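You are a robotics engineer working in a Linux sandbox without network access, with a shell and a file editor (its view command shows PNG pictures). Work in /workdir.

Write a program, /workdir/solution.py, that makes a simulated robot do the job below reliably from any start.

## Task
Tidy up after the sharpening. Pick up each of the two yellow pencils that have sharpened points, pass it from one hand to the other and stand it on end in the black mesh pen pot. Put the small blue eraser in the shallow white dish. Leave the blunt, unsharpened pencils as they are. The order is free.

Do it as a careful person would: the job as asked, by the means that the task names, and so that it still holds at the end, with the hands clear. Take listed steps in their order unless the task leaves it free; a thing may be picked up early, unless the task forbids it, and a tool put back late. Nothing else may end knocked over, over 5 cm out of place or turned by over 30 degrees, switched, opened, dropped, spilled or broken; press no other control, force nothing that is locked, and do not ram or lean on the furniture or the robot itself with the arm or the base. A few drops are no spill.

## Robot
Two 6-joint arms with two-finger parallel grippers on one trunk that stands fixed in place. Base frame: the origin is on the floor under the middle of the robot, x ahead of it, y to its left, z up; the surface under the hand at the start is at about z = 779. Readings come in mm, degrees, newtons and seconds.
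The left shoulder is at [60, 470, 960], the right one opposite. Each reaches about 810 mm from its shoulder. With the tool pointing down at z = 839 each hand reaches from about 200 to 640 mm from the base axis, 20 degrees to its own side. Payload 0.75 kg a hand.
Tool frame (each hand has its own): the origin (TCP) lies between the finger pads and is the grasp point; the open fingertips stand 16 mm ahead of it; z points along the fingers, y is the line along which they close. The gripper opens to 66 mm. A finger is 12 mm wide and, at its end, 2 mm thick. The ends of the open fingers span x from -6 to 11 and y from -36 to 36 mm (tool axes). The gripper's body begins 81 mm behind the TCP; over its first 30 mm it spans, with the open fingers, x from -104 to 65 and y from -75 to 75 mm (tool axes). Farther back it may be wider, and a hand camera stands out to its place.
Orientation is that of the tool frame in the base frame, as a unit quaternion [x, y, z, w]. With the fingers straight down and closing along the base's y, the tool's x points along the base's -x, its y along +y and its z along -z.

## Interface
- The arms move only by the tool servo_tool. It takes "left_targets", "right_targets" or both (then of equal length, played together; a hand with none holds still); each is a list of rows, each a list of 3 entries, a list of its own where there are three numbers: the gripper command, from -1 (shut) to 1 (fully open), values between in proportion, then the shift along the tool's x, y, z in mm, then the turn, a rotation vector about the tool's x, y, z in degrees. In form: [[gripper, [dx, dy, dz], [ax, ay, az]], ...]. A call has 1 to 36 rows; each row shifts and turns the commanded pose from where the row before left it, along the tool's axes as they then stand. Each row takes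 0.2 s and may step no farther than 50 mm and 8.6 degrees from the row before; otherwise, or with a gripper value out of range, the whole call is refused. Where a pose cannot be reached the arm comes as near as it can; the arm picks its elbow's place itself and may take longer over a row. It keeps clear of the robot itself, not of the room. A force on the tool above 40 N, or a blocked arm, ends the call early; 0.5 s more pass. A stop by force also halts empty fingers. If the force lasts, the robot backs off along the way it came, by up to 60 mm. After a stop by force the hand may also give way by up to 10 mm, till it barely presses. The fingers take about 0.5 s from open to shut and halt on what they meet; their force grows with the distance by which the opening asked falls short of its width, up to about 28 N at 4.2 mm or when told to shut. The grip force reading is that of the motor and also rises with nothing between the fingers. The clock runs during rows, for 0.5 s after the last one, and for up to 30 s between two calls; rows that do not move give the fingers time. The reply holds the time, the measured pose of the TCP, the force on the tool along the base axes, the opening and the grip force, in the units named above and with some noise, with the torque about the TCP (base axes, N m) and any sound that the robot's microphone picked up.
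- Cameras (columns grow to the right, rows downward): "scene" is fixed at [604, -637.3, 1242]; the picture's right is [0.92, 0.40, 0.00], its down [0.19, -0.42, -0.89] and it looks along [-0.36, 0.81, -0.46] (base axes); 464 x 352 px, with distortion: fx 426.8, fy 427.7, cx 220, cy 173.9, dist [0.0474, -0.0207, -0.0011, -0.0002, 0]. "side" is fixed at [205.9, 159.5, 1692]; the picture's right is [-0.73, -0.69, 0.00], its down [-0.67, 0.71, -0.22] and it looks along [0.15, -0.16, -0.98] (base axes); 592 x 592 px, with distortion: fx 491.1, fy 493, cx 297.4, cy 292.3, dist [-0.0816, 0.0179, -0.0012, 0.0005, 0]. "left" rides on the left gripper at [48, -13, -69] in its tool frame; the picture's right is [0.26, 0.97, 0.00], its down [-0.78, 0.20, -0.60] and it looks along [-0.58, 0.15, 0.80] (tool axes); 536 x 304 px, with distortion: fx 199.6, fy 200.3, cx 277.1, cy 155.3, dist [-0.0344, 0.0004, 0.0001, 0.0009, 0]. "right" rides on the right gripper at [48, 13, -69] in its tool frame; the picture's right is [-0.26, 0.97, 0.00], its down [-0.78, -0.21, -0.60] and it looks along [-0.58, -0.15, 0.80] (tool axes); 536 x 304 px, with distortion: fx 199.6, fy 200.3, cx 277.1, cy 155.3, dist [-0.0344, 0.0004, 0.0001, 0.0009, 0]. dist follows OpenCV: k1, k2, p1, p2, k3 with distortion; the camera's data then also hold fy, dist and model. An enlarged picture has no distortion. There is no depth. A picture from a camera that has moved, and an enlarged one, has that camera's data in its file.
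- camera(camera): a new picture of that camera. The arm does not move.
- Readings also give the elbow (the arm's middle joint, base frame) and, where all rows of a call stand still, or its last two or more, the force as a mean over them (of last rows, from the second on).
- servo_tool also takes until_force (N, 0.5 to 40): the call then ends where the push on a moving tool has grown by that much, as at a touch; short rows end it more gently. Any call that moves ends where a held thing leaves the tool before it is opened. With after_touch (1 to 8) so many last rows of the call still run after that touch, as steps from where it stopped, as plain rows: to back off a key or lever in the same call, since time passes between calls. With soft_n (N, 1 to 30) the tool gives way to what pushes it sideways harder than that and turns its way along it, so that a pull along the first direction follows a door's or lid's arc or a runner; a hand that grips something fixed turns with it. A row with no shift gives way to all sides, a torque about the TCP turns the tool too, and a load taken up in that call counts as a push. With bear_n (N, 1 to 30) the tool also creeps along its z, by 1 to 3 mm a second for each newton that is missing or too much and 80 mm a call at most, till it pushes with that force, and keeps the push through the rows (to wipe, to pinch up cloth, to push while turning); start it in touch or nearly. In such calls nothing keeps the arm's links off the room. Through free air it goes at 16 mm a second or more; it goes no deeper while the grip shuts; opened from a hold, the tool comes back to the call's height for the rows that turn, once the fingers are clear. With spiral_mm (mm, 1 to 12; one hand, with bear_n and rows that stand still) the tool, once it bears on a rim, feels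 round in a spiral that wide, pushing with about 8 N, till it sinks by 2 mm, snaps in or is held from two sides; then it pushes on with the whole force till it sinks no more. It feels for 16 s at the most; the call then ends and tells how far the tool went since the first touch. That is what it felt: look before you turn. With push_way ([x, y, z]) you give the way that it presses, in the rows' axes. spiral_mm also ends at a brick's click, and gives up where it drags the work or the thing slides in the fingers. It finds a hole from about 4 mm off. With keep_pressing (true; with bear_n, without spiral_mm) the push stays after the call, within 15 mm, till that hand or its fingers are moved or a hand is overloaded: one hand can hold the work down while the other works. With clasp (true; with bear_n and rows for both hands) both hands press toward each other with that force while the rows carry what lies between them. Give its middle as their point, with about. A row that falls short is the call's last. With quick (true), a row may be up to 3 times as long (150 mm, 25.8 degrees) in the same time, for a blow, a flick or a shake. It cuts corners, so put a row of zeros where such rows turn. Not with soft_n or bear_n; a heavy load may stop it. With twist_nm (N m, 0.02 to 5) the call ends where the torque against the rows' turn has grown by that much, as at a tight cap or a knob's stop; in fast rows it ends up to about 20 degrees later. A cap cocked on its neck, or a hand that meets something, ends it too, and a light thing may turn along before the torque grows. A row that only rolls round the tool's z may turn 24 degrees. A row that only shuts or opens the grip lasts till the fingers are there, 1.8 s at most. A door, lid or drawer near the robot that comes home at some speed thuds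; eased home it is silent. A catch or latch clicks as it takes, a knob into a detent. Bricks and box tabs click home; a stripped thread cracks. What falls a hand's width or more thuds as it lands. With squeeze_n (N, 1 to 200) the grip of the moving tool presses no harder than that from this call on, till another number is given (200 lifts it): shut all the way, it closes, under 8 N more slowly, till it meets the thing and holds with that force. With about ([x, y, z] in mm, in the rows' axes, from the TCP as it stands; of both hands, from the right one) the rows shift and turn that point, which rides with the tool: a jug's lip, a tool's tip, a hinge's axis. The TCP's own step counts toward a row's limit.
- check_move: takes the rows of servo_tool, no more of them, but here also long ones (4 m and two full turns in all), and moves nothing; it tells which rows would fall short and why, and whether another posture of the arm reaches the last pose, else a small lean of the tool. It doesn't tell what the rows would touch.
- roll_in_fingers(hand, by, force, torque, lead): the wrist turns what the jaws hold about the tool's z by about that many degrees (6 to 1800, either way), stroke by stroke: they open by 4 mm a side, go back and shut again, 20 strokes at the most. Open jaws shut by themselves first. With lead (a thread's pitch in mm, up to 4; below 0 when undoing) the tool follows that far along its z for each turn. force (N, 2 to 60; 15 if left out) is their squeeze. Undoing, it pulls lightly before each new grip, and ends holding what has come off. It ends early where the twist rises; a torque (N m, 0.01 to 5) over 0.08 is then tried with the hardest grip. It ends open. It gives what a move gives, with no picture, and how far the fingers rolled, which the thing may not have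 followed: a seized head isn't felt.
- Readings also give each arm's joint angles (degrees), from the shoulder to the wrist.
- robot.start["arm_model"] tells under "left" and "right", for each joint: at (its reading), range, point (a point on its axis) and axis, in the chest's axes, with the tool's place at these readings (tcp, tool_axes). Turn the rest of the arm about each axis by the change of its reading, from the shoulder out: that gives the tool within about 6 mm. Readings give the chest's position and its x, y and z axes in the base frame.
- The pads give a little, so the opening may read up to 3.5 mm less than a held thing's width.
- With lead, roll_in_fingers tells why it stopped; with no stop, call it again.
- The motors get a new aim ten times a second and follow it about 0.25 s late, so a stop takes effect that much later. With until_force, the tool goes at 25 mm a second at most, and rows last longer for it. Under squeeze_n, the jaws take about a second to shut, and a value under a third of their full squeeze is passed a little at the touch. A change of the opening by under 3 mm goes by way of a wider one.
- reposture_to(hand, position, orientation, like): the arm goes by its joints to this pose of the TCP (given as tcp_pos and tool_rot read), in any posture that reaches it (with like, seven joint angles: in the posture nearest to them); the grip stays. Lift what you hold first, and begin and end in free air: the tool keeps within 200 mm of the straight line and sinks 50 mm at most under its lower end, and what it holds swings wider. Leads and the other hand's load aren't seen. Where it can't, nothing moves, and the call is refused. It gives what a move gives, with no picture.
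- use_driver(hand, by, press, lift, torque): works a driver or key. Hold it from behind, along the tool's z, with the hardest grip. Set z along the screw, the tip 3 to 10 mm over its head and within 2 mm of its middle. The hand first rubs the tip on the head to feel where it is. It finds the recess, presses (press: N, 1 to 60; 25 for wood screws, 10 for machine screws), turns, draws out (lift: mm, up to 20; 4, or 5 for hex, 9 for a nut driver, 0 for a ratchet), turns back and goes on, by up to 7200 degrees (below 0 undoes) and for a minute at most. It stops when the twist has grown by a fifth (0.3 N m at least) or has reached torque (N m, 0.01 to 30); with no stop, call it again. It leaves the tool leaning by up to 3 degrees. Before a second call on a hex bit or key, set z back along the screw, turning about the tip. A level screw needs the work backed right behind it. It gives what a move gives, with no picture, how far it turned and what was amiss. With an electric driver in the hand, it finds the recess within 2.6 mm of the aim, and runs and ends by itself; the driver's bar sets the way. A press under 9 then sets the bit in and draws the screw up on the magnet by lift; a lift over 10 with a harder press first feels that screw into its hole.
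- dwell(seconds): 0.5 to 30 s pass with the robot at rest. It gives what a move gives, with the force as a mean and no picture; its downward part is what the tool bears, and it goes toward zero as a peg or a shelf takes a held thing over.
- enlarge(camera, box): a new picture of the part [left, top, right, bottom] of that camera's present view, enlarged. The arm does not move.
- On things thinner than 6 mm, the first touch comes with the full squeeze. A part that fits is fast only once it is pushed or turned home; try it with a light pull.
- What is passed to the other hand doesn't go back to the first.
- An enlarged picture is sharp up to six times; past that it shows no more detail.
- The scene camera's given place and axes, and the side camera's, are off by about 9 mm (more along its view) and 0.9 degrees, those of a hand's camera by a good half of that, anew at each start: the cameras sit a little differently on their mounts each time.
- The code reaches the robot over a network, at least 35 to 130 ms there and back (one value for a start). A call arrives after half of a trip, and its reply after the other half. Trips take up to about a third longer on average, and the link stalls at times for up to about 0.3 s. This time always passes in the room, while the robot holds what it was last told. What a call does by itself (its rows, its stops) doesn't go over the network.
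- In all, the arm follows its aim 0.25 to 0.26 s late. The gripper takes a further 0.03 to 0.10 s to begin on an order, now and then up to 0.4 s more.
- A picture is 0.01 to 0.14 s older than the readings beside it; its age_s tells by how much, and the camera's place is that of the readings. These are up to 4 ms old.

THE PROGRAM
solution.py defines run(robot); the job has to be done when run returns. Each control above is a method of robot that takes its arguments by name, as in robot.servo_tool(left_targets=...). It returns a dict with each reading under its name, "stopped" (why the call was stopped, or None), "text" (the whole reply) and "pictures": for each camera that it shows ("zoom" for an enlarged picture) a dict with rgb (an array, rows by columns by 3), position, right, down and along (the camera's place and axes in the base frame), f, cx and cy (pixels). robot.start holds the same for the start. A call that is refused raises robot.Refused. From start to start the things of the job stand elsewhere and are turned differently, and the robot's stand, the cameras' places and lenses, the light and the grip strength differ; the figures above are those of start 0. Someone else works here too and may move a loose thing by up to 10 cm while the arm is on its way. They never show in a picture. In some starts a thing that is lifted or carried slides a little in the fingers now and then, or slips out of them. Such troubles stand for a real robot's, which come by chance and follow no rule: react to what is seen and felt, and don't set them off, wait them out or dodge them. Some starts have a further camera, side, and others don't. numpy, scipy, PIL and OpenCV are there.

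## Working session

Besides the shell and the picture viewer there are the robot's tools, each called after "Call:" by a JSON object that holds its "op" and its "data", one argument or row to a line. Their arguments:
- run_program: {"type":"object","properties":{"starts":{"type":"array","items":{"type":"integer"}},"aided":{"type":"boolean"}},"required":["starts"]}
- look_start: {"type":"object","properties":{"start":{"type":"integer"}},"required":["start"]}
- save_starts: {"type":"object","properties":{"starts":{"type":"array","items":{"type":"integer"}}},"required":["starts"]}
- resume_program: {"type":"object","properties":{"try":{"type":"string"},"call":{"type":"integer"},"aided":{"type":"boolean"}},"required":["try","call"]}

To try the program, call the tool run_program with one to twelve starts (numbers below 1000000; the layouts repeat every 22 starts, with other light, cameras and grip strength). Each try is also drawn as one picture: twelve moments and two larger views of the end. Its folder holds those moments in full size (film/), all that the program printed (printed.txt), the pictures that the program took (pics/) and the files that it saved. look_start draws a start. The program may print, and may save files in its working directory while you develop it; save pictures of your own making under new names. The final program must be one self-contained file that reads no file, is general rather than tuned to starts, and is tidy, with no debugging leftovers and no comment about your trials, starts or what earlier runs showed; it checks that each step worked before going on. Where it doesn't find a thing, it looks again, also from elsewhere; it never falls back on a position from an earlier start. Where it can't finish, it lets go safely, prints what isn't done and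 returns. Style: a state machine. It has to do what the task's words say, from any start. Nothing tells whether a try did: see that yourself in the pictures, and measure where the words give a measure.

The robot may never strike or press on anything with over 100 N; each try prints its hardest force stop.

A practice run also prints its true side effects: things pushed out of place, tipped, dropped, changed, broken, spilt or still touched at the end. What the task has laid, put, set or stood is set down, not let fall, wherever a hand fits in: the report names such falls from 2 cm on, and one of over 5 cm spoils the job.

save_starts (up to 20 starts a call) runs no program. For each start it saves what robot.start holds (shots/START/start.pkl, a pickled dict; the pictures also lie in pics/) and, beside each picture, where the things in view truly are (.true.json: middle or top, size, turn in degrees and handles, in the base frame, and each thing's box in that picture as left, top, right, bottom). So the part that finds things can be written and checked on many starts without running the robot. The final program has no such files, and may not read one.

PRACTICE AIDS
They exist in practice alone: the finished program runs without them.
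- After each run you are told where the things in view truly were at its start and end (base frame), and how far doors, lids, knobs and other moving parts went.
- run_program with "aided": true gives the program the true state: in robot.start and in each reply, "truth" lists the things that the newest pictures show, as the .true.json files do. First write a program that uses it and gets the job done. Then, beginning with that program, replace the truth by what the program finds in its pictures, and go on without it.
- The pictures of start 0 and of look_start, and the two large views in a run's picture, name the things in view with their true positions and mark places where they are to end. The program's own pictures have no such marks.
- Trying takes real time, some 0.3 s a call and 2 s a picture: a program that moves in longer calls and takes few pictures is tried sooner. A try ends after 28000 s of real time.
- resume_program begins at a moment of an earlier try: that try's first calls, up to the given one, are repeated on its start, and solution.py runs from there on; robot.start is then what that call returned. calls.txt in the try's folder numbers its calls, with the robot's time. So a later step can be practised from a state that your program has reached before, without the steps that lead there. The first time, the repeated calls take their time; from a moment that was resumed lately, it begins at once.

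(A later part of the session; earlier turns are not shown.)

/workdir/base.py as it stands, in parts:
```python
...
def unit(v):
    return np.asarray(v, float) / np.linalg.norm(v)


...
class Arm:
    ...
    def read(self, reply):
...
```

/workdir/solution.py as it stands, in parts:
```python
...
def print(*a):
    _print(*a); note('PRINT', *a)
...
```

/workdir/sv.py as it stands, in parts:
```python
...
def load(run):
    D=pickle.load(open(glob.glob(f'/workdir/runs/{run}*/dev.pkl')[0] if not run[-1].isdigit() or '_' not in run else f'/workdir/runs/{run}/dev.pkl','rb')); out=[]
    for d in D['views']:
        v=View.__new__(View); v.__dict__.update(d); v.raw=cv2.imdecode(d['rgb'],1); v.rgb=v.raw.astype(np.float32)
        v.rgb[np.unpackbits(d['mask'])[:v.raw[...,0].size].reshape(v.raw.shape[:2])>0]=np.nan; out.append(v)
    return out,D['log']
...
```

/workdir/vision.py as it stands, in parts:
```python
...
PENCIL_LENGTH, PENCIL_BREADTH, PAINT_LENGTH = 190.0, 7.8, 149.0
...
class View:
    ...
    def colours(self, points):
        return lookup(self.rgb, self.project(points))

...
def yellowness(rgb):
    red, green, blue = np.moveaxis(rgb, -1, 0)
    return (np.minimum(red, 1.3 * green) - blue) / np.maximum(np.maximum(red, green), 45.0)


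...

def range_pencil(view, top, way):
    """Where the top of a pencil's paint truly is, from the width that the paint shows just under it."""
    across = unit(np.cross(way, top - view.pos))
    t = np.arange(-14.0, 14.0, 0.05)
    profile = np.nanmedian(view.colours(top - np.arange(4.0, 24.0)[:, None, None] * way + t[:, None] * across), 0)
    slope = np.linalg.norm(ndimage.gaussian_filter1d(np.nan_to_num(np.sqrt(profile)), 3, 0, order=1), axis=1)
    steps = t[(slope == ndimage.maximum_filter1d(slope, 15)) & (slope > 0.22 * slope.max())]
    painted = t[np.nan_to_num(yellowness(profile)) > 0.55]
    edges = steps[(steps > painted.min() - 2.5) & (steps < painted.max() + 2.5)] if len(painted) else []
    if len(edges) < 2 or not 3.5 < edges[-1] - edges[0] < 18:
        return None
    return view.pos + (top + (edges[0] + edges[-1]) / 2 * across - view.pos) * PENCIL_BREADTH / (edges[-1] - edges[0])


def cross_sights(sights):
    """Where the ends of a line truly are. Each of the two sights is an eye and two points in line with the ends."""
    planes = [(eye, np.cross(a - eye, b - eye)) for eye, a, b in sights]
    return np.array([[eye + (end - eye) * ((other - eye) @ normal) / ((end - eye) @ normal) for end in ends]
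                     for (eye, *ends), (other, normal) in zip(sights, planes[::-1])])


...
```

```bash
cd /workdir && sed -n 380,740p task.py
```

```text
        expected = np.array([-0.5, 0.5]) * PAINT_LENGTH - offset

        def refind(view, place, yaw):
            trace = trace_pencil(view, place - 0.4 * offset * level(yaw), level(yaw), 25, 10)
            if trace is None:
                raise Trouble("the pencil is not where it was")
            near, far = (view.on_level(end, place[2]) for end in trace.ends)
            way = unit(far - near)
            errors = (np.array([near, far]) - place) @ way - expected
            note('refind', errors, (near - place) @ level(yaw + 90)) #dev
            if np.abs(errors).min() > 22 or np.linalg.norm(far - near) < 40:
                raise Trouble("the pencil has been moved")
            slide = errors[int(offset > 0)] if np.abs(errors).max() < 35 and abs(errors[1] - errors[0]) < 14 else 0.0
            return near + ((place - near) @ way + slide) * way, heading(way)

        place, yaw = self.straddle(hand, grip, 34, 10, refind)
        middle = place - offset * level(yaw)
        hand.grasp("pencil", PENCIL_GAPS, middle, level(yaw))
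        if place[2] > BOARD - 4:
            self.bare += [middle + along * level(yaw) for along in (-63, -45, -20, 5)]
        self.lost_at = middle
        self.rise(hand, place[2] + 90)

    def take_eraser(self, hand, seen):
        def refind(view, place, yaw):
            found = [seen for seen in find_erasers(view, place, (45, 45)) if seen.score > 0.3]
            seen = min(found, key=lambda seen: np.linalg.norm(seen.pos - place), default=None)
            if seen is None or np.linalg.norm(seen.pos - place) > 35:
                raise Trouble("the eraser is not where it was")
            return seen.pos, yaw + wrap(seen.yaw - yaw, 90)

        grip = self.grip_pose(hand, [(12 * (k % 2), seen.pos, seen.yaw + 90 * k) for k in range(4)], (3, 10, 17, 24, 30, 36))
        endwise = grip is not None and abs(wrap(grip[1] - seen.yaw, 180)) > 45
        place, yaw = self.straddle(hand, grip, 56 if endwise else 44, 5, refind)
        hand.grasp("eraser", ERASER_GAPS, place, level(yaw))
        self.rise(hand, place[2] + 50)

    def set_down(self, hand, depth):
        if not hand.touch_down(depth):
            hand.check_hold()
            raise Trouble("there is nothing to set it on")
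        hand.release(hand.gap + 9)
        self.rise(hand, hand.pos[2] + 55)
        hand.grip = 1.0

    # Watching the pot with the right hand's camera

    def watch_pot(self, side):
        """A picture of the pot from one of two sides; see see_pot."""
        rim = self.pot + POT_DEPTH * UP
        yaws = self.left.bearing(rim) + np.array([[70, 76], [114, 106, 98]][side])
        view = self.look_at(self.right, rim, yaws, 345, 23, (32, 40, 48))
        if view is None:
            raise Trouble("the right hand cannot watch the pot")
        return self.see_pot(view)

    def see_pot(self, view):
        """The view anchored on the pot, and the middle of the pot's floor as the view shows it."""
        seen = max(find_pots(view, self.pot, (130, 130)), key=lambda seen: seen.score, default=None)
        rim = seen and fit_rim(view, seen.pos)
        if seen is None or seen.score < 0.35 or rim.score < 0.22:
            note('pot?', seen, rim) #dev
            self.pot_lost = True
            raise Trouble("the pot is not in sight")
        floor = rim.pos - POT_DEPTH * UP
        note('pot', seen.score, seen.pos - self.pot, rim.score, floor - self.pot) #dev
        if np.linalg.norm((floor - self.pot)[:2]) > 55:
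            self.pot = np.r_[floor[:2], self.pot[2]]
            raise Trouble("the pot has been moved")
        return anchored(view, fit_floor(view, seen.pos).pos, rim.pos), floor

    def measure_held_pencil(self, sides):
        """The foot and direction of the pencil in the left hand, from the middle of the pot's floor, and where that was last seen."""
        left, sights = self.left, []
        for side in sides:
            view, floor = self.watch_pot(side)
            trace = trace_pencil(view, left.pos + left.rot @ left.held.middle - floor, left.rot @ left.held.way, 50, 18)
            if trace is None or np.linalg.norm(trace.ends[1] - trace.ends[0]) < 70:
                left.open_to(0.0)
                left.check_hold()
                raise Trouble("the pencil is not seen over the pot")
            mark(view, trace.ends, [0, 0, 0], POT_DEPTH * UP) #dev
            sights.append([view.pos, *trace.ends])
        ends = cross_sights(sights)
        way = unit(ends[0, 1] - ends[0, 0])
        note('ends', ends.reshape(-1, 3)) #dev
        return max(ends[:, 0], key=lambda end: end[2]) - way * (PENCIL_LENGTH - PAINT_LENGTH) / 2, way, floor

    def see_offered_pencil(self, grip, way, slack, swing):
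        """Where the left hand is to take the upright pencil, and the pencil's direction, by the left camera."""
        view, stub = self.left.look(), PAINT_LENGTH / 2 - HIGH_GRIP
        trace = trace_pencil(view, grip - 25 * way, way, slack, swing)
        if trace is None or np.linalg.norm(trace.ends[1] - trace.ends[0]) < 20:
            raise Trouble("the left hand does not see the pencil")
        mark(view, trace.ends) #dev
        top, way = trace.ends[1], unit(trace.ends[1] - trace.ends[0])
        top = range_pencil(self.left.enlarge(view, top - 14 * way + box_points((-12, 12), (-12, 12), (-13, 13))), top, way)
        _dev['views'][-1]['trace'] = (trace.ends[1], way, top, self.left.pos, self.left.rot) #dev
        if top is None:
            raise Trouble("the pencil's width is not clear")
        return top - stub * way, way

    def free_line(self):
        """The foot and direction for the next pencil that keep its way down clear of the wall and of other pencils."""
        axes = turn([0, 0, self.left.bearing(self.pot)])
        options = []
        for ahead, aside, splay in itertools.product(range(-20, -3, 4), range(-20, 21, 4), (-5, 0, 5)):
            foot, way = axes @ [ahead, aside, 0.0], axes @ turn([splay, LEAN, 0]) @ UP
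            swept = foot + np.arange(0, 170, 6)[:, None, None] * way + np.arange(0, 130, 6)[:, None] * UP
            rooms = [POT_RADIUS - np.hypot(*end[:2]) for end in (foot, foot + way * POT_DEPTH / way[2])]
            rooms += [line_distance(swept, other + 95 * along, along, 95).min() for other, along in self.standing]
            options.append((min(rooms) - abs(splay) / 5, foot, way))
        note('free line', max(options, key=lambda option: option[0])) #dev
        return max(options, key=lambda option: option[0])[1:]

    # The states

    def survey(self):
        if self.dish is None and self.tries["eraser"] > 0:
            self.task = "eraser"
            self.locate_dish()
        if self.pot is None and self.tries["pencil"] > 0:
            self.task = "pencil"
            self.locate_pot(self.left)
        return State.CHOOSE

    def choose(self):
        left, right = self.hands
        held = left.held or right.held
        if self.pot is None and self.tries["pencil"] > 0:
            return State.SURVEY
        if held:
            self.task = held.name
        elif self.tries["pencil"] > 0 and (self.pot_changed or len(self.standing) < PENCILS_WANTED):
            self.task = "pencil"
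        elif self.tries["eraser"] > 0 and not self.eraser_done:
            self.task = "eraser"
        else:
            return State.FINISH
        if self.task == "pencil" and self.pot_changed and not held:
            return State.CHECK_POT
        self.tries[self.task] -= 1
        if not held:
            return State.PICK_PENCIL if self.task == "pencil" else State.PICK_ERASER
        if self.tries[self.task] < 0:
            return State.LAY_DOWN
        if self.task == "eraser":
            return State.PLACE_ERASER if left.held else State.LAY_DOWN
        return State.PASS_PENCIL if right.held else State.STAND_PENCIL if self.passed > len(self.standing) else State.LAY_DOWN

    def pick_pencil(self):
        """A pencil that has been passed and then lost stays with the left hand, where that can take it by its far end."""
        left, right = self.hands
        left.grip = right.grip = 1.0
        all_passed = self.passed == PENCILS_WANTED
        known = self.untouched or (None if self.lost_at is None else Sighting(1.0, np.r_[self.lost_at[:2], BOARD + 4], 0.0))
        hand, seen = self.locate("sharpened pencil", [left, right] if all_passed else [right, left], self.lying_pencils,
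                                 BOARD + PENCIL_BREADTH / 2, self.inspect_pencil, known)
        if self.lost_at is not None:
            fresh = self.untouched and np.linalg.norm(seen.pos - self.untouched.pos) < 25 and abs(wrap(seen.yaw - self.untouched.yaw, 180)) < 9
            if not fresh and (hand is right or not all_passed):
                self.passed = len(self.standing)
            if fresh:
                self.untouched = None
        offset, tilts = (LOW_GRIP, (8, 15, 22, 29, 36)) if hand is right else (HIGH_GRIP, (-16, -8, 0, 8))
        grip = self.grip_pose(hand, [(0, seen.pos + offset * level(yaw), yaw) for yaw in (seen.yaw, seen.yaw + 180)], tilts)
        if grip is None and hand is left:
            self.passed, offset = len(self.standing), LOW_GRIP
            grip = self.grip_pose(hand, [(0, seen.pos + offset * level(yaw), yaw) for yaw in (seen.yaw, seen.yaw + 180)], (8, 22, 36))
        self.take_pencil(hand, grip, offset)
        return State.PASS_PENCIL if hand is right else State.STAND_PENCIL if self.passed > len(self.standing) else State.LAY_DOWN

    def pass_pencil(self):
        left, right = self.hands
        slant = max(right.held.way[2], 0.0)
        self.lost_at = place = np.array([425.0, min(-55.0, self.pot[1] - 140), BOARD + 165 + 190 * slant])
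        self.travel(right, *right.aligned(place, UP, right.held.middle, right.held.way))
        way = right.rot @ right.held.way
        grip = right.pos + right.rot @ right.held.middle + HIGH_GRIP * way

        own_way = attitude(0, TAKING_TILT).T @ UP
        left.grip = 1.0
        pos = grip + left.facing(grip, TAKING_TILT) @ [25.0, 0.0, -85.0]
        self.travel(left, pos, left.facing(pos, TAKING_TILT))
        grip, way = self.see_offered_pencil(grip, way, 50, 18)
        if way[2] < 0.85 or np.hypot(*(grip - right.pos)[:2]) > 80 or not 55 < (grip - right.pos)[2] < 175:
            raise Trouble("the pencil does not stand as expected in the right hand")
        for back in (34.0, 0.0, 0.0, 0.0, 0.0):
            left.move(*left.aligned(grip, way, TAKING_PLACE + [0, 0, back], own_way), within=2.5)
            grip, way = self.see_offered_pencil(grip, way, 22, 8)
            error = left.rot.T @ (grip - left.pos) - TAKING_PLACE
            note('taking', error, left.rot.T @ way, grip - right.pos) #dev
            if np.all(np.abs(error) < [8.0, 3.0, 3.5]):
                break
        else:
            raise Trouble("the left fingers did not come round the pencil")
        experiment(self, grip, way, own_way) #dev
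        right.open_to(0.0)
        right.check_hold()
        left.grasp("pencil", PENCIL_GAPS, grip - HIGH_GRIP * way, way)
        self.passed += 1
        right.held = None
        right.open_to(FULL_GAP)
        right.shift_by(-80 * right.rot[:, 2])
        left.open_to(0.0)
        left.check_hold()
        return State.STAND_PENCIL

    def stand_pencil(self):
        left, right = self.hands
        if self.pot_lost:
            self.withdraw(left)
            self.locate_pot(right)
        place, lean = self.free_line()
        self.pot_changed, self.lost_at, above = True, self.pot, POT_DEPTH + 32.0

        def pose(height):
            return left.aligned(self.pot + place + height * UP, lean, left.held.middle - PENCIL_LENGTH / 2 * left.held.way, left.held.way)

        for attempt in range(4):
            self.travel(left, *pose(above), within=2.5)
            foot, way, floor = self.measure_held_pencil((1, 0) if attempt % 2 else (0, 1))
            middle, own_way = left.held.middle, left.held.way
            grip = left.pos + left.rot @ (middle - middle @ own_way * own_way)
            end = grip - way * (grip[2] - self.pot[2] - foot[2]) / way[2]
            note('foot', foot - place - above * UP, way, lean, np.linalg.norm(grip - end)) #dev
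            if way @ lean < 0.7 or not 105 < np.linalg.norm(grip - end) < 210:
                raise Trouble("the pencil does not hang as expected in the left hand")
            left.held = left.held._replace(middle=left.rot.T @ (end + PENCIL_LENGTH / 2 * way - left.pos), way=left.rot.T @ way)
            self.pot = np.r_[(end - foot)[:2], self.pot[2]]
            if np.linalg.norm((foot - place)[:2]) < 22 and abs(foot[2] - above) < 22 and way @ lean > np.cos(np.radians(8)):
                break
        else:
            raise Trouble("the pencil could not be brought over the pot")
        for height in (POT_DEPTH + 20, POT_DEPTH / 2 + 10, 20):
            left.move(*pose(height), speed=100, within=3.0)
            left.check_hold()
        view, floor_now = self.see_pot(right.look())
        if np.linalg.norm(floor_now - floor) > 25:
            raise Trouble("the pot has shifted")
        trace = trace_pencil(view, place + 20 * UP + PENCIL_LENGTH / 2 * lean, lean, 20, 10)
        if trace: note('inside', trace.ends - place - 20 * UP, line_distance(trace.ends, place + 20 * UP, lean, 300)); mark(view, trace.ends) #dev
        if trace is None:
            raise Trouble("the pencil is not seen in the pot")
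        touched = left.touch_down(38, 2.5)
        note('touched', touched, left.pos - pose(0)[0]) #dev
        left.release(36)
        left.shift_by(-60 * left.rot[:, 2])
        self.rise(left, self.pot[2] + 270)
        return State.CHECK_POT

    def check_pot(self):
        self.withdraw(self.left)
        if self.pot_lost:
            self.locate_pot(self.right)
        self.standing = find_standing_pencils([self.watch_pot(side)[0] for side in (1, 0)])[:self.passed]
        self.pot_changed = False
        return State.CHOOSE

    def pick_eraser(self):
        self.left.grip = self.right.grip = 1.0
        hand, self.eraser = self.locate("blue eraser", self.hands, find_erasers, BOARD + ERASER_SIZE[2] / 2, self.inspect_eraser, self.eraser)
        if self.in_dish(self.eraser.pos):
            return State.CHECK_DISH
        self.take_eraser(hand, self.eraser)
        return State.PLACE_ERASER if hand is self.left else State.LAY_DOWN

    def lay_down(self):
        """Lay what a hand holds on a bare place within the range of both hands. That is how the eraser gets to the left hand."""
        hand, other = self.hands if self.left.held else self.hands[::-1]
        self.withdraw(other)
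        name, places = hand.held.name, self.bare or [np.r_[AREA_MIDDLE, BOARD + 4]]
        if name == "eraser":
            choices = [(0, place, other.bearing(place) + swing) for place in places for swing in (0, -20, 20)]
            place, yaw, _ = self.grip_pose(other, choices, (10, 17, 24, 30, 36)) or (places[0], 0.0, 0.0)
            grip = self.grip_pose(hand, [(0, place, yaw), (0, place, yaw + 180)], (3, 10, 17, 24, 30, 36))
        else:
            flat = np.degrees(np.arctan2(hand.held.way[2], -hand.held.way[0]))
            grip = self.grip_pose(hand, [(abs(yaw) / 10, place, yaw) for place in places for yaw in range(-90, 91, 30)], [flat])
        if grip is None:
            raise Trouble(f"the {hand.side} hand finds no place for the {name}")
        if name == "eraser":
            self.eraser = Sighting(1.0, *grip[:2])
        else:
            self.lost_at = grip[0]
        for height in (55, 18):
            self.hover(hand, *grip, height)
        self.set_down(hand, 60)
        self.withdraw(hand)
        return State.CHOOSE

    def place_eraser(self):
        hand = self.left
        self.locate_dish()
        sunk = (DISH_RIM - DISH_FLOOR - ERASER_SIZE[2] / 2) * UP
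        choices = [(-3 * room, self.dish.pos + turn([0, 0, self.dish.yaw]) @ local - sunk, self.dish.yaw + swing + flip)
                   for room, local, swing in self.dish_places for flip in (0, 180)]
        grip = self.grip_pose(hand, choices, (9, 15, 21, 27))
        if grip is None:
            raise Trouble("the left hand cannot get into the dish")
        dish, (place, yaw, tilt) = self.dish, grip
        local, swing = (place - dish.pos) @ turn([0, 0, dish.yaw]), yaw - dish.yaw
        self.eraser = Sighting(1.0, place, yaw)
        for height in (95, 42, 16):
            self.hover(hand, dish.pos + turn([0, 0, dish.yaw]) @ local, dish.yaw + swing, tilt, height)
            seen = fit_dish(hand.look(), dish, 22, 10)
            note('dish', seen.score, seen.pos - dish.pos, seen.yaw - dish.yaw) #dev
            if seen.score < 0.22 and height > 20:
                raise Trouble("the dish is not where it was")
            dish = seen
        self.set_down(hand, 40)
        return State.CHECK_DISH

    def in_dish(self, place):
        return self.dish is not None and bool(np.all(np.abs((place - self.dish.pos) @ turn([0, 0, self.dish.yaw]))[:2] < DISH_SIZE / 2 - 8))

    def check_dish(self):
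        self.locate_dish()
        found = [seen for seen in find_erasers(self.left.look(), self.dish.pos - 9 * UP, (70, 70)) if seen.score > 0.3]
        note('eraser in dish', [((seen.pos - self.dish.pos) @ turn([0, 0, self.dish.yaw]), seen.score) for seen in found]) #dev
        self.eraser_done = any(self.in_dish(seen.pos) for seen in found)
        if not self.eraser_done:
            raise Trouble("the eraser is not in the dish")
        return State.CHOOSE

    def recover(self):
        """Empty hands open, back off and make way; a hand that still holds something keeps it, lifted clear."""
        for hand in self.hands:
            if hand.held:
                hand.open_to(0.0)
                hand.check_hold()
        if self.left.held:
            self.right.held = None
        for hand in self.hands:
            if not hand.held and np.linalg.norm(hand.pos - hand.home) > 25:
                hand.open_to(max(hand.gap, 30.0))
                pos, rot = hand.chain.pose(hand.aim)
                if hand.reaches(pos - 55 * rot[:, 2], rot):
                    hand.move(pos - 55 * rot[:, 2], straight=True)
                hand.grip = 1.0
                self.withdraw(hand)
        for hand in self.hands:
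            if hand.held:
                self.rise(hand, TABLE + 275 if hand is self.left and hand.held.name == "pencil" else BOARD + 70)
        return State.CHOOSE

    def finish(self):
        for hand in self.hands:
            self.withdraw(hand)
        return State.END


def run(robot):
    Job(robot).run()
```

```bash
cd /workdir && cat hooks.txt build.py sv.py sv2.py head.txt x_depth.txt dev.py; ls runs runs/010_start6
```

```text
import pickle, time, traceback
np.set_printoptions(precision=2, suppress=True, linewidth=220)
_dev = dict(views=[], calls=0, log=[], t=0.0, file=None, truth=None)
_print = print
def print(*a):
    _print(*a); note('PRINT', *a)
def note(*a):
    _dev['file'] = _dev['file'] or open('notes.txt', 'w')
    a = [np.round(x, 2) if isinstance(x, (float, np.floating)) else x for x in a]
    _print(f"[c{_dev['calls']} v{len(_dev['views']) - 1} {_dev['t']:.0f}s]", ' '.join(str(x) for x in a).replace('\n', '').replace('np.float64', '').replace('array', ''), file=_dev['file'], flush=True)
def keep(view):
    d = dict(view.__dict__); d['rgb'] = _dev['raw']; d['mask'] = np.packbits(np.isnan(view.rgb[..., 0])); d['marks'] = []; d['truth'] = _dev['truth']
    _dev['views'].append(d)
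def mark(view, *points):
    _dev['views'][-1]['marks'] += [p for q in points for p in view.project(np.reshape(q, (-1, 3)))]
class _Proxy:
    def __init__(s, robot): s._r, s.start, s.Refused = robot, robot.start, robot.Refused
    def __getattr__(s, name):
        def call(**kw):
            r = getattr(s._r, name)(**kw); _dev['calls'] += 1; _dev['t'] = r.get('time', _dev['t'])
            if r.get('pictures'):
                p = list(r['pictures'].values())[0]; _dev['raw'] = np.uint8(p['rgb']); _dev['truth'] = r.get('truth')
                if kw.get('camera') in ('scene', 'side'): keep(View(p))
            _dev['log'].append((name, kw, {k: v for k, v in r.items() if k not in ('pictures', 'text')}))
            if r.get('stopped') or r.get('heard'): note('EVENT', r.get('stopped'), r.get('heard'))
            return r
        return call
def experiment(*a): pass
_run = run
def run(robot):
    try: _run(_Proxy(robot))
    except Exception: note('CRASH', traceback.format_exc()); raise
    finally:
        for d in _dev['views']: d['rgb'] = cv2.imencode('.png', d['rgb'])[1]
        pickle.dump(dict(views=_dev['views'], log=_dev['log'], start={k: v for k, v in robot.start.items() if k != 'pictures'}), open('dev.pkl', 'wb'))
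"""python build.py [final]: joins base, vision and task into solution.py"""
import re,sys
final=len(sys.argv)>1 and sys.argv[1]=='final'
body=[]
for f in('base','vision','task'):
    L=[l for l in open(f'/workdir/{f}.py').read().split('\n') if not re.match(r'(import|from) ',l)]
    if final: L=[l for l in L if not l.endswith('#dev')]
    body.append('\n'.join(L).strip('\n'))
head=open('/workdir/head.txt').read()
text=head+'\n'+'\n\n\n'.join(body)+'\n'
if not final: text+=open('/workdir/hooks.txt').read()+(open(sys.argv[1]).read() if len(sys.argv)>1 else '')
open('/workdir/solution.py','w').write(text)
compile(text,'solution.py','exec'); print(len(text.split('\n')),'lines')
"""python sv.py RUN "[views]" cols scale: montage of the kept views"""
import sys; from dev import *; from vision import View
def load(run):
    D=pickle.load(open(glob.glob(f'/workdir/runs/{run}*/dev.pkl')[0] if not run[-1].isdigit() or '_' not in run else f'/workdir/runs/{run}/dev.pkl','rb')); out=[]
    for d in D['views']:
        v=View.__new__(View); v.__dict__.update(d); v.raw=cv2.imdecode(d['rgb'],1); v.rgb=v.raw.astype(np.float32)
        v.rgb[np.unpackbits(d['mask'])[:v.raw[...,0].size].reshape(v.raw.shape[:2])>0]=np.nan; out.append(v)
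    return out,D['log']
if __name__=='__main__':
    V,_=load(sys.argv[1]); ims=[]
    for k in eval(sys.argv[2]):
        if k>=len(V): continue
        v=V[k]; im=bgr(v.raw)
        for p in v.marks: cv2.circle(im,tuple(np.round(np.clip(p,-999,1999)).astype(int).tolist()),3,(255,0,255),1)
        f=min(536/im.shape[1],304/im.shape[0]); im=cv2.resize(im,None,fx=f,fy=f,interpolation=cv2.INTER_AREA) if f<.99 else im[:250,110:450]
        im=np.ascontiguousarray(im); cv2.putText(im,str(k),(3,16),0,0.6,(0,200,0),2); ims.append(im)
    cv2.imwrite('/workdir/v/a.png',mont(ims,int(sys.argv[3]) if len(sys.argv)>3 else 4,float(sys.argv[4]) if len(sys.argv)>4 else 1)); print(len(V))
"""python sv2.py cols scale RUN:[views] ..."""
import sys; from sv import *
ims=[]
for a in sys.argv[3:]:
    run,ks=a.split(':'); V,_=load(run)
    for k in eval(ks):
        if k>=len(V): continue
        v=V[k]; im=bgr(255*(v.raw/255.)**0.7)
        for p in v.marks: cv2.circle(im,tuple(np.round(np.clip(p,-999,1999)).astype(int).tolist()),3,(255,0,255),1)
        if im.shape[1]!=536: f=min(340/im.shape[1],304/im.shape[0]); im=cv2.resize(im,None,fx=f,fy=f,interpolation=cv2.INTER_AREA)
        else: im=im[:,110:450]
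        im=np.ascontiguousarray(im); cv2.putText(im,run.split('start')[1]+':'+str(k),(3,16),0,0.6,(0,200,0),2); ims.append(im)
cv2.imwrite('/workdir/v/a.png',mont(ims,int(sys.argv[1]),float(sys.argv[2])))
"""Stand the two sharpened pencils in the pen pot, passing each from hand to hand, and put the blue eraser in the dish."""
import copy
import itertools
from collections import namedtuple
from enum import Enum, auto

import cv2
import numpy as np
from scipy import ndimage
from scipy.spatial.transform import Rotation
class Done(BaseException): pass
def experiment(self, grip, way, own_way):
    left = self.left
    left.move(*left.aligned(grip, way, np.array([0, 0, 34.]), own_way))
    for z in np.arange(24, -16, -3.5):
        left.move(*left.aligned(grip, way, np.array([0, 0, z]), own_way), within=2.0)
        try: g, w = self.see_offered_pencil(grip, way, 22, 8)
        except Trouble: g = grip * np.nan
        m, k = left.rot.T @ (g - left.pos), left.rot.T @ (grip - left.pos)
        if np.isfinite(m[1]): grip = grip + left.rot[:, 1] * (m[1] - k[1])
        left.open_to(0.0); gap = left.gap; left.open_to(40)
        note('SCAN', z, 'kin', k, 'seen', m, 'gap', gap, self.right.gap)
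    raise Done()
_run2 = run
def run(robot):
    try: _run2(robot)
    except Done: pass
"""development helpers (not used by the final program)"""
import pickle, json, glob, itertools, numpy as np, cv2
from scipy.spatial.transform import Rotation as Ro
from scipy.optimize import least_squares
def Kd(p):
    K=np.array([[p['f'],0,p['cx']],[0,p.get('fy',p['f']),p['cy']],[0,0,1.]])
    return K,np.array(p.get('dist',[0]*5),float)
def camR(p):
    R=np.array([p['right'],p['down'],p['along']],float).T
    u,_,v=np.linalg.svd(R); return u@v
def proj(p,X,R=None,t=None):
    R=camR(p) if R is None else R; t=np.array(p['position']) if t is None else t
    Xc=(np.atleast_2d(X)-t)@R
    K,d=Kd(p); x=Xc[:,0]/Xc[:,2]; y=Xc[:,1]/Xc[:,2]; r2=x*x+y*y
    s=1+d[0]*r2+d[1]*r2*r2
    xd=x*s+2*d[2]*x*y+d[3]*(r2+2*x*x); yd=y*s+d[2]*(r2+2*y*y)+2*d[3]*x*y
    return np.c_[K[0,0]*xd+K[0,2],K[1,1]*yd+K[1,2]]
def corners(t):
    c=np.array(t['centre']);s=np.array(t['size'])/2
    R=Ro.from_euler('z',t['yaw'],degrees=True).as_matrix()
    return np.array([c+R@(s*np.array(k)) for k in itertools.product((-1,1),repeat=3)])
def mont(ims,cols,scale=1):
    h=max(i.shape[0] for i in ims); w=max(i.shape[1] for i in ims)
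    rows=(len(ims)+cols-1)//cols
    M=np.zeros((rows*h,cols*w,3),np.uint8)
    for k,i in enumerate(ims):
        if i.ndim==2: i=np.dstack([i]*3)
        M[(k//cols)*h:(k//cols)*h+i.shape[0],(k%cols)*w:(k%cols)*w+i.shape[1]]=i
    if scale!=1: M=cv2.resize(M,None,fx=scale,fy=scale,interpolation=cv2.INTER_AREA if scale<1 else cv2.INTER_CUBIC)
    return M
def start(s): return pickle.load(open(f'/workdir/shots/{s}/start.pkl','rb'))
def things(s,cam): return json.load(open(f'/workdir/shots/{s}/pics/000_{cam}.true.json'))['things']
class Kin:
    def __init__(s,start,h):
        m=start['arm_model'][h]; idx=[0,1,3,4,5,6]; s.idx=idx
        s.at=np.array(m['at'])[idx]; s.pt=np.array(m['point'])[idx]+[0,0,960]; s.ax=np.array(m['axis'])[idx]; s.ax/=np.linalg.norm(s.ax,axis=1)[:,None]
        s.tcp=np.array(m['tcp'])+[0,0,960]; u,_,v=np.linalg.svd(np.array(m['tool_axes']).T); s.R=u@v
    def fk(s,q,jac=False):
        R=np.eye(3); t=np.zeros(3); A=[];P=[]
        for a,p,d in zip(s.ax,s.pt,np.radians(q-s.at)):
            A.append(R@a);P.append(R@p+t)
            Q=Ro.from_rotvec(a*d).as_matrix(); t=R@(p-Q@p)+t; R=R@Q
        p=R@s.tcp+t
        if not jac: return p,R@s.R
        A=np.array(A);P=np.array(P)
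        return p,R@s.R,np.r_[np.cross(A,p-P).T,A.T]*np.pi/180
    def ik(s,p,R,q):
        q=np.array(q,float)
        for _ in range(30):
            p0,R0,J=s.fk(q,True); e=np.r_[p-p0,Ro.from_matrix(R@R0.T).as_rotvec()]
            d=np.linalg.solve(J,e); q+=d*min(1,15/np.abs(d).max())
            if np.abs(d).max()<1e-4: break
        return q
def fit_cam(p,th,prior=True):
    H,W=p['rgb'].shape[:2]
    use=[t for t in th if 'box' in t and t['name'] in('small block eraser','sticky note','sharpened pencil','square work board','eraser dish','steel ruler','pen pot') and 'centre' in t]
    C=[]
    for t in use:
        c=corners(t)
        if t['name']=='pen pot':
            a=np.linspace(0,6.283,40); c=np.r_[[np.array(t['centre'])+[40*np.cos(x),40*np.sin(x),z] for x in a for z in(-49,49)]]
        if t['name']=='sharpened pencil':
            d=np.array([np.cos(np.radians(t['yaw'])),np.sin(np.radians(t['yaw'])),0]); n=np.array([-d[1],d[0],0]); m=np.array(t['centre'])-[0,0,.5]
            c=np.array([m+94*d,m+75*d+4*n,m+75*d-4*n]+[m-95*d+3.5*(np.cos(x)*n+[0,0,np.sin(x)]) for x in np.arange(8)*.785])
        C.append(c)
    R0=camR(p); t0=np.array(p['position'])
    def res(x):
        R=Ro.from_rotvec(np.radians(x[3:])).as_matrix()@R0; t=t0+x[:3]; out=[]
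        for th_,c in zip(use,C):
            uv=proj(p,c,R,t); b=np.array(th_['box'],float); e=np.r_[uv.min(0),uv.max(0)]-b+0.5
            ok=np.r_[b[:2]>1,b[2]<W-2,b[3]<H-2]
            if not ok.all(): ok=ok*0.3
            if th_['name']=='eraser dish': ok=ok*0.3
            out.append(e*ok)
        return np.r_[np.concatenate(out),x[:3]/30,x[3:]/10]
    x=np.zeros(6)
    for fs in(5,2,0.7): x=least_squares(res,x,loss='cauchy',f_scale=fs).x
    r=res(x)[:-6]
    return x,np.sum((np.abs(r)<1.2)&(r!=0))
def tagged(run):
    log=pickle.load(open(f'/workdir/runs/{run}/log.pkl','rb')); out=[]; tag=None; last=log[0][2]
    for n,kw,r in log:
        if n=='note': tag=kw
        if n=='servo_tool': last=r
        if n in('camera','enlarge'): out.append((tag,list(r['pictures'].values())[0],last))
    return log[0][2],out
def bgr(a): return np.clip(a,0,255).astype(np.uint8)[...,::-1].copy()
def draw(im,v,P,col,r=1):
    for p in v.project(np.asarray(P).reshape(-1,3)):
        if np.all(np.abs(p)<3000): cv2.circle(im,tuple(np.round(p).astype(int).tolist()),r,col,-1)
def outl(o,f):
    z=o[0]*np.exp(1j*np.radians(f.yaw)); return f.pos+np.c_[z.real,z.imag,0*z.real]
runs:
003_start0
004_start0
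005_start1
006_start0
006_start1
006_start10
006_start11
006_start2
006_start3
006_start4
006_start5
006_start6
006_start7
006_start8
006_start9
007_start0
007_start3
008_start1
009_start1
009_start13
009_start2
009_start6
010_start1
010_start13
010_start2
010_start6

runs/010_start6:
calls.txt
dev.pkl
film
film.png
notes.txt
pics
printed.txt
solution.py
```

```bash
cd /workdir && cut -c1-200 runs/010_start6/notes.txt | head -70; python - <<'E'
from sv import *
V,_=load('010_start6')
print([ (k,v.raw.shape) for k,v in enumerate(V) if hasattr(v,'trace')][:8])
E
```

```text
[c0 v-1 0s] == SURVEY
[c2 v1 0s] leads [(1.39, [324.0, 88.0]), (0.7, [516.0, 208.0]), (0.63, [432.0, 208.0]), (0.61, [690.0, -254.0])]
[c4 v1 7s] calib left [-3.74  6.01  9.9 ] 4.54
[c4 v2 7s] inspect dish left [324.  88. 780.] Sighting(score=0.8880986571311951, pos=([319.79,  78.77, 785.51]), yaw=(86.5625)) True
[c6 v2 10s] calib left [-3.74  6.01  9.6 ] 84.78
[c8 v4 12s] inspect dish left [319.79  78.77 785.51] Sighting(score=0.9026336669921875, pos=([324.61,  69.23, 782.77]), yaw=(87.1875)) True
[c10 v6 12s] leads [(0.93, [477.0, 25.0]), (0.58, [471.0, 25.0]), (0.36, [339.0, 211.0]), (0.34, [525.0, -215.0])]
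[c12 v7 16s] inspect pot left [477.  25. 764.] Sighting(score=np.float32(0.8821753), pos=([500., -12., 764.]), yaw=0.0) True
[c14 v8 18s] inspect pot left [500. -12. 764.] Sighting(score=np.float32(0.9301355), pos=([493.,  -7., 764.]), yaw=0.0) True
[c15 v8 21s] == CHOOSE
[c15 v8 21s] == PICK_PENCIL
[c17 v10 21s] leads [(0.56, [462.0, -76.0]), (0.55, [468.0, -94.0]), (0.53, [496.0, -148.0]), (0.52, [470.0, -168.0])]
[c19 v10 26s] calib right [  1.46   2.11 -12.  ] 89.34
[c19 v11 26s] pencil 0.55 [466.91 -95.13 788.9 ] 147.91 [0.23 0.06]
[c19 v11 26s] pencil 0.52 [ 466.   -170.71  788.9 ] 149.7 [0.19 0.04]
[c19 v11 26s] pencil 0.16 [ 668.36 -172.92  788.9 ] 50.73 [0.02 0.  ]
[c19 v11 26s] inspect sharpened pencil right [462.  -76.  788.9] Sighting(score=0.3599108159542084, pos=([466.91, -95.13, 788.9 ]), yaw=0.0) True
[c19 v11 26s] grip pose (1.53331624039387, ([421.91, -95.13, 788.9 ]), 0.0, 8)
[c21 v12 29s] refind [ 1.39 -2.08] 4.41
[c25 v13 34s] refind [ 0.41 -2.96] 2.1
[c34 v13 44s] touch [-1.3 -4.1 -2.6 -2.5 -3.1 -0.3  0. ] 10.9
[c36 v14 45s] refind [ 0.32 -6.29] 2.24
[c36 v14 45s] straddle [426.58 -87.67 791.17] [ 2.55  1.19 -0.03]
[c37 v14 47s] grasp right 6.1 [-40.48  -0.1   19.57] [-0.99 -0.    0.16]
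[c38 v14 49s] == PASS_PENCIL
[c47 v18 67s] PRINT PASS_PENCIL: the pencil's width is not clear
[c47 v18 67s] == RECOVER
[c51 v18 75s] == CHOOSE
[c51 v18 75s] == PASS_PENCIL
[c55 v20 80s] PRINT PASS_PENCIL: the pencil's width is not clear
[c55 v20 80s] == RECOVER
[c59 v20 88s] == CHOOSE
[c59 v20 88s] == PASS_PENCIL
[c63 v22 94s] PRINT PASS_PENCIL: the pencil's width is not clear
[c63 v22 94s] == RECOVER
[c67 v22 102s] == CHOOSE
[c67 v22 102s] == PASS_PENCIL
[c71 v24 107s] PRINT PASS_PENCIL: the pencil's width is not clear
[c71 v24 107s] == RECOVER
[c75 v24 115s] == CHOOSE
[c75 v24 115s] == PASS_PENCIL
[c79 v26 120s] PRINT PASS_PENCIL: the pencil's width is not clear
[c79 v26 120s] == RECOVER
[c83 v26 128s] == CHOOSE
[c83 v26 128s] == PASS_PENCIL
[c87 v28 133s] PRINT PASS_PENCIL: the pencil's width is not clear
[c87 v28 133s] == RECOVER
[c91 v28 141s] == CHOOSE
[c91 v28 141s] == PASS_PENCIL
[c100 v32 151s] PRINT PASS_PENCIL: the pencil's width is not clear
[c100 v32 151s] == RECOVER
[c104 v32 159s] == CHOOSE
[c104 v32 159s] == PASS_PENCIL
[c108 v34 164s] PRINT PASS_PENCIL: the pencil's width is not clear
[c108 v34 164s] == RECOVER
[c112 v34 172s] == CHOOSE
[c112 v34 172s] == PASS_PENCIL
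[c120 v38 181s] PRINT PASS_PENCIL: the pencil's width is not clear
[c120 v38 181s] == RECOVER
[c124 v38 189s] == CHOOSE
[c124 v38 189s] == PASS_PENCIL
[c128 v40 194s] PRINT PASS_PENCIL: the pencil's width is not clear
[c128 v40 194s] == RECOVER
[c132 v40 202s] == CHOOSE
[c132 v40 202s] == LAY_DOWN
[c132 v40 202s] grip pose (1.5495354871797455, ([424.04, -86.47, 791.17]), 0, (8.946155957099972))
[c144 v40 225s] touch [-2.4 -3.7 -2.7 -2.6 -2.  -0.2 -0.4] 12.3
[c149 v40 234s] == CHOOSE
[c149 v40 234s] == PICK_ERASER
[c151 v42 234s] leads [(0.89, [461.0, -279.0]), (0.8, [474.0, -296.0]), (0.24, [258.0, 318.0])]
[(16, (306, 536, 3)), (18, (306, 536, 3)), (20, (306, 536, 3)), (22, (306, 536, 3)), (24, (306, 536, 3)), (26, (306, 536, 3)), (28, (306, 536, 3)), (30, (306, 536, 3))]
```

```bash
cd /workdir && python sv2.py 4 1 "010_start6:[15,16,17,18,19,20]" "010_start1:[16,17]"
```

```text
(no output)
```

View /workdir/v/a.png

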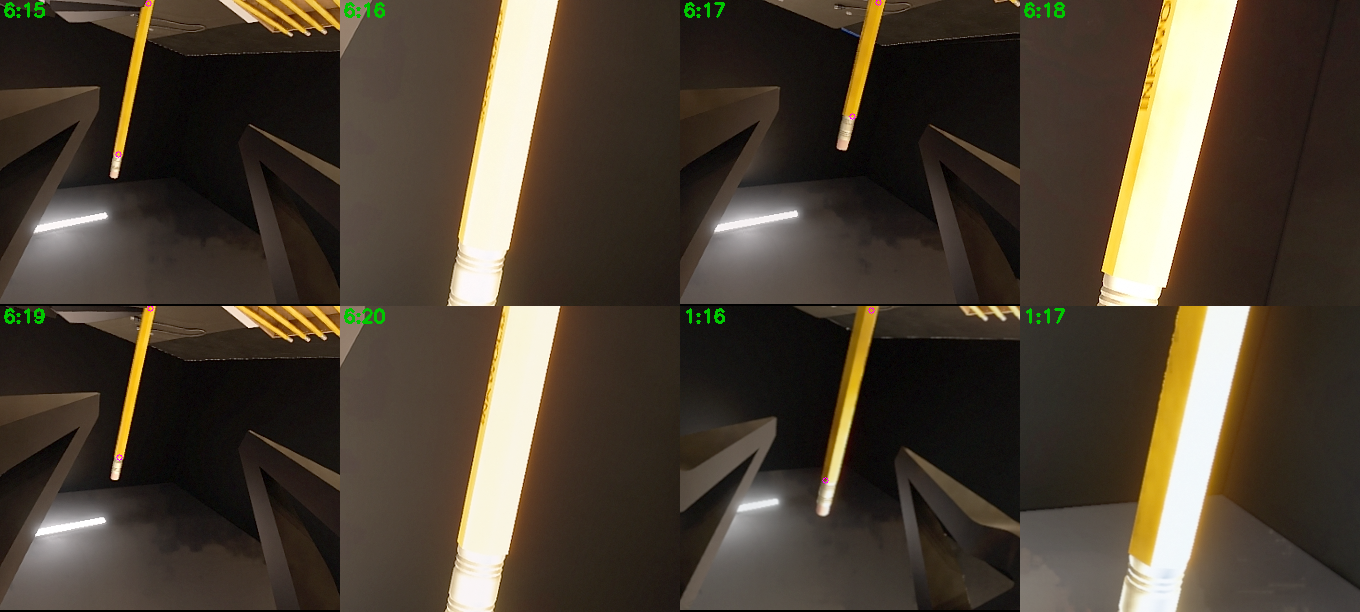

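```bash
cd /workdir && python - <<'E'
import re
s=open('vision.py').read()
old=s[s.index('def range_pencil'):s.index('def cross_sights')]
new='''def range_pencil(view, top, way):
    """Where the top of a pencil's paint truly is, from the width that the paint, which may be overexposed, shows just under it."""
    across = unit(np.cross(way, top - view.pos))
    t = np.arange(-14.0, 14.0, 0.05)
    profile = np.nanmedian(view.colours(top - np.arange(4.0, 24.0)[:, None, None] * way + t[:, None] * across), 0)
    slope = np.nan_to_num(np.linalg.norm(ndimage.gaussian_filter1d(np.sqrt(profile), 3, 0, order=1), axis=1))
    runs, count = ndimage.label(ndimage.binary_closing((yellowness(profile) > 0.55) | (profile[:, 0] > 225), np.ones(30)))
    if count == 0:
        return None
    painted = t[runs == 1 + np.argmax(np.bincount(runs, np.exp(-np.abs(t) / 3))[1:])]
    slope *= (t > painted[0] - 2.5) & (t < painted[-1] + 2.5)
    edges = t[(slope == ndimage.maximum_filter1d(slope, 15)) & (slope > 0.22 * slope.max())]
    if len(edges) < 2 or not 3.5 < edges[-1] - edges[0] < 18:
        return None
    return view.pos + (top + (edges[0] + edges[-1]) / 2 * across - view.pos) * PENCIL_BREADTH / (edges[-1] - edges[0])


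'''
open('vision.py','w').write(s.replace(old,new))
E
cat > t14.py <<'E'
import sys,warnings; warnings.simplefilter('ignore')
from sv import *; import vision; from vision import *
np.set_printoptions(precision=1,suppress=True,linewidth=200)
for run in sys.argv[1:]:
    V,_=load(run)
    for k,v in enumerate(V):
        if hasattr(v,'trace'):
            top,way,res,pos,rot=v.trace
            r=range_pencil(v,top,way)
            f=lambda p: None if p is None else rot.T@(p-12.5*way-pos)
            print(run,k,'guess',f(top),'old',f(res),'new',f(r))
E
python t14.py 010_start6 010_start1 010_start2 010_start13
```

```text
010_start6 16 guess [-60.  -28.   78.4] old [-56.6 -27.5  74. ] new [-56.6 -27.5  74. ]
010_start6 18 guess [ 2.6  1.7 42.1] old None new [ 2.8  0.6 41.5]
010_start6 20 guess [-57.4 -27.5  79.9] old None new [-54.1 -26.6  75.5]
010_start6 22 guess [-56.2 -27.9  78.5] old None new [-52.2 -27.5  73.3]
010_start6 24 guess [-55.6 -25.8  79.5] old None new [-51.7 -25.7  74.2]
010_start6 26 guess [-57.3 -28.2  78.8] old None new [-54.  -28.1  74.4]
010_start6 28 guess [-57.8 -28.1  79.7] old None new [-53.9 -27.8  74.4]
010_start6 30 guess [-58.3 -28.8  78.7] old [-54.3 -27.6  73.6] new [-54.3 -27.6  73.6]
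010_start6 32 guess [ 7.   7.5 41.1] old None new [ 6.9  6.5 41.3]
010_start6 34 guess [-60.1 -26.8  78.6] old None new [-56.  -26.4  73.4]
010_start6 36 guess [-59.4 -28.8  78.5] old [-55.4 -28.4  73.3] new [-55.4 -28.4  73.3]
010_start6 38 guess [ 8.   6.1 41.1] old None new [ 7.9  4.9 41.3]
010_start6 40 guess [-58.9 -27.8  79.8] old None new [-55.5 -27.6  75.4]
010_start1 13 guess [-13.9   2.   89. ] old [-13.4   3.5  87.9] new [-13.4   3.5  87.9]
010_start1 15 guess [-1.2 -2.9 40.1] old [-2.4 -0.8 42.2] new [-2.4 -0.8 42.2]
010_start1 17 guess [-1.8 -2.8  4.9] old [-1.4 -1.6  4.3] new [-1.4 -1.6  4.3]
010_start1 19 guess [-0.8 -3.9 24.4] old [-0.7 -2.  24.3] new [-0.7 -2.  24.3]
010_start1 21 guess [ 0.3 -2.8 20.4] old [-0.1 -1.5 21. ] new [-0.1 -1.5 21. ]
010_start1 23 guess [ 4.9 -1.3 18.9] old [ 5.3 -0.6 18.3] new [ 5.3 -0.6 18.3]
010_start1 25 guess [-0.4  0.2 13.3] old [ 0.1  1.3 12.7] new [ 0.1  1.3 12.7]
010_start1 27 guess [-2.4 -3.3  9.4] old [-2.4 -2.5  9.4] new [-2.4 -2.5  9.4]
010_start1 29 guess [-3.3 -0.4  5.5] old [-2.8  0.5  4.9] new [-2.8  0.5  4.9]
010_start1 31 guess [-4.2 -3.3  2. ] old [-3.7 -2.6  1.5] new [-3.7 -2.6  1.5]
010_start1 33 guess [-2.8  1.5 -2.4] old None new [-2.4  1.8 -2.9]
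010_start1 35 guess [-5.9 -0.2 -5.5] old None new [-5.4  0.5 -6. ]
010_start1 37 guess [-6.2 -0.2 -8.5] old None new [-5.7  0.3 -9. ]
010_start1 39 guess [ -5.6   0.3 -13.3] old None new [ -5.6   0.5 -13.3]
010_start1 41 guess [ -5.5   0.4 -16.5] old None new [ -5.5   0.5 -16.6]
010_start2 13 guess [-23.8 -16.1  86.8] old [-36.4 -13.7 111. ] new [-36.4 -13.7 111. ]
010_start2 15 guess [-1.1  3.8 39.2] old [-4.   6.8 44.6] new [-4.   6.8 44.6]
010_start2 17 guess [-0.4 -2.9  6.8] old [-2.  -1.6  8.6] new [-2.  -1.6  8.6]
010_start2 19 guess [-3.2 -3.9 23.2] old [-2.5 -2.9 22.1] new [-2.5 -2.9 22.1]
010_start2 21 guess [-4.2 -2.7 19.8] old [-4.2 -1.6 19.7] new [-4.2 -1.6 19.7]
010_start2 23 guess [-3.7 -3.  15.2] old [-3.7 -2.  15.1] new [-3.7 -2.  15.1]
010_start2 25 guess [-4.6 -1.1 12.7] old [-5.6 -0.  13.9] new [-5.6 -0.  13.9]
010_start2 27 guess [-4.1 -2.1  8.6] old [-5.8 -0.9 10.5] new [-5.8 -0.9 10.5]
010_start2 29 guess [-3.9 -2.5  5.3] old [-5.5 -1.5  7.2] new [-5.5 -1.5  7.2]
010_start2 31 guess [-5.8 -2.   1.1] old [-7.2 -1.   2.4] new [-7.2 -1.   2.4]
010_start2 33 guess [-6.5 -2.7 -2.3] old [-8.3 -1.7 -0.7] new [-8.3 -1.7 -0.7]
010_start2 35 guess [-5.4 -0.8 -5.6] old [-7.2  0.  -4.1] new [-7.2  0.  -4.1]
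010_start2 37 guess [-5.8 -4.  -9.5] old [ -4.4  -4.  -10.7] new [ -4.4  -4.  -10.7]
010_start2 39 guess [ -8.3  -1.6 -12.6] old None new [-10.9  -0.7 -10.7]
010_start2 41 guess [ -7.2  -2.1 -15.2] old None new [ -9.8  -1.3 -13.5]
010_start13 14 guess [10.5 50.1 91. ] old [  7.5  56.1 103.7] new [  7.5  56.1 103.7]
010_start13 16 guess [-19.9 -15.   34.8] old [-16.9 -15.3  30.5] new [-16.9 -15.3  30.5]
010_start13 18 guess [ -3.7 -14.6   6.3] old [ -1.7 -15.1   3.7] new [ -1.7 -15.1   3.7]
010_start13 20 guess [3.  0.8 4.4] old [1.2 0.9 7.3] new [1.2 0.9 7.3]
010_start13 22 guess [-0.5  0.3 22.4] old [ 0.1  0.4 21.3] new [ 0.1  0.4 21.3]
010_start13 24 guess [-2.3  0.3 19.9] old [-2.9  0.2 21.1] new [-2.9  0.2 21.1]
010_start13 26 guess [-3.1 -0.  16.2] old [-4.5  0.1 18.3] new [-4.5  0.1 18.3]
010_start13 28 guess [-5.  -1.8 11.6] old [-3.7 -2.1  9.7] new [-3.7 -2.1  9.7]
010_start13 30 guess [-5.4 -1.3  7.8] old [-4.  -1.8  6.1] new [-4.  -1.8  6.1]
010_start13 32 guess [-5.8  0.4  4.1] old [-4.1  0.1  2. ] new [-4.1  0.1  2. ]
010_start13 34 guess [-6.   0.3 -0.2] old [-4.  -0.3 -2.5] new [-4.  -0.3 -2.5]
010_start13 36 guess [-6.9  0.2 -3.5] old None new [-4.2 -1.4 -6.3]
010_start13 38 guess [-6.8  1.4 -7. ] old None new [-4.4  1.  -9.5]
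010_start13 40 guess [ -6.5   0.9 -11.6] old None new [ -3.9  -1.  -13.9]
010_start13 42 guess [ -8.2   2.1 -14.7] old None new [ -5.8   0.1 -16.5]
010_start13 44 guess [ -8.8   2.8 -18.8] old None new [ -6.    0.3 -20.6]
```

```bash
cd /workdir && cut -c1-230 runs/010_start6/notes.txt | tail -n +70
```

```text
[c151 v42 234s] leads [(0.89, [461.0, -279.0]), (0.8, [474.0, -296.0]), (0.24, [258.0, 318.0])]
[c153 v43 237s] inspect blue eraser right [ 461.33 -279.05  789.5 ] Sighting(score=0.7699621468782425, pos=([ 458.21, -291.59,  789.5 ]), yaw=15.945516586303711) True
[c153 v43 237s] grip pose (0.27276386788510176, ([ 458.21, -291.59,  789.5 ]), 15.945516586303711, 3)
[c169 v45 256s] touch [-2.9 -3.4 -2.7 -3.1 -2.9 -0.5  0.2] 15.6
[c171 v46 257s] straddle [ 463.56 -287.48  789.1 ] [-0.71  1.07  1.02]
[c172 v46 258s] grasp right 16.3 [ 0.52  1.53 12.17] [-1.    0.02  0.06]
[c173 v46 260s] == LAY_DOWN
[c173 v46 260s] grip pose (6.666666666666667, ([406.04, -86.42, 791.17]), -38.11532018748546, 30)
[c173 v46 260s] grip pose (2.868425013509389, ([406.04, -86.42, 791.17]), -38.11532018748546, 3)
[c184 v46 276s] touch [-1.5 -3.  -2.  -0.4 -0.4] 12.4
[c189 v46 287s] == CHOOSE
[c189 v46 287s] == PICK_ERASER
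[c191 v47 292s] inspect blue eraser left [406.04 -86.42 791.17] Sighting(score=0.7753120362758636, pos=([ 408.91, -106.01,  791.17]), yaw=137.60255432128906) True
[c191 v47 292s] grip pose (10.546337579699676, ([ 408.91, -106.01,  791.17]), 317.60255432128906, 36)
[c201 v49 303s] touch [-3.1 -0.1  0. ] 9.2
[c203 v50 304s] straddle [ 411.81 -104.06  803.72] [13.31 -1.54  0.34]
[c212 v50 316s] touch [-2.3 -3.  -3.1 -1.1 -0.2 -0.1] 10.6
[c214 v51 317s] straddle [399.3  -98.05 803.3 ] [-2.48  1.2   0.7 ]
[c215 v51 318s] grasp left 16.0 [-0.39 -0.04 12.89] [-0.8   0.02  0.6 ]
[c216 v51 320s] == PLACE_ERASER
[c218 v52 323s] inspect dish left [324.61  69.23 782.77] Sighting(score=0.7170616388320923, pos=([323.79,  68.6 , 780.  ]), yaw=(86.5625)) True
[c218 v52 323s] grip pose ((8.96346325634231), ([325.29,  37.1 , 768.5 ]), (266.5625), 9)
[c221 v53 328s] dish 0.37 [-6.52  4.3  -1.09] -3.12
[c224 v54 331s] dish 0.32 [-2.6   6.42  3.74] 3.12
[c226 v55 332s] dish 0.27 [-0.8   2.9  -0.52] -0.62
[c233 v55 341s] touch [-1.6 -1.6 -0.2 -7.3 -0.5 -0.1] 12.8
[c236 v55 345s] == CHECK_DISH
[c238 v56 348s] inspect dish left [323.79  68.6  780.  ] Sighting(score=0.9569380879402161, pos=([323.25,  67.6 , 781.84]), yaw=(84.6875)) True
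[c239 v57 348s] eraser in dish [(([-19.68,  -8.67,  -9.  ]), 0.7555887848138809)]
[c239 v57 348s] == CHOOSE
[c239 v57 348s] == FINISH
[c240 v57 351s] PRINT Not done: 2 of the sharpened pencils not seen standing in the pot.
```

```bash
cd /workdir && python sv2.py 4 1.3 "010_start6:[4,52,53,54,55,56,50,51]"
```

```text
(no output)
```

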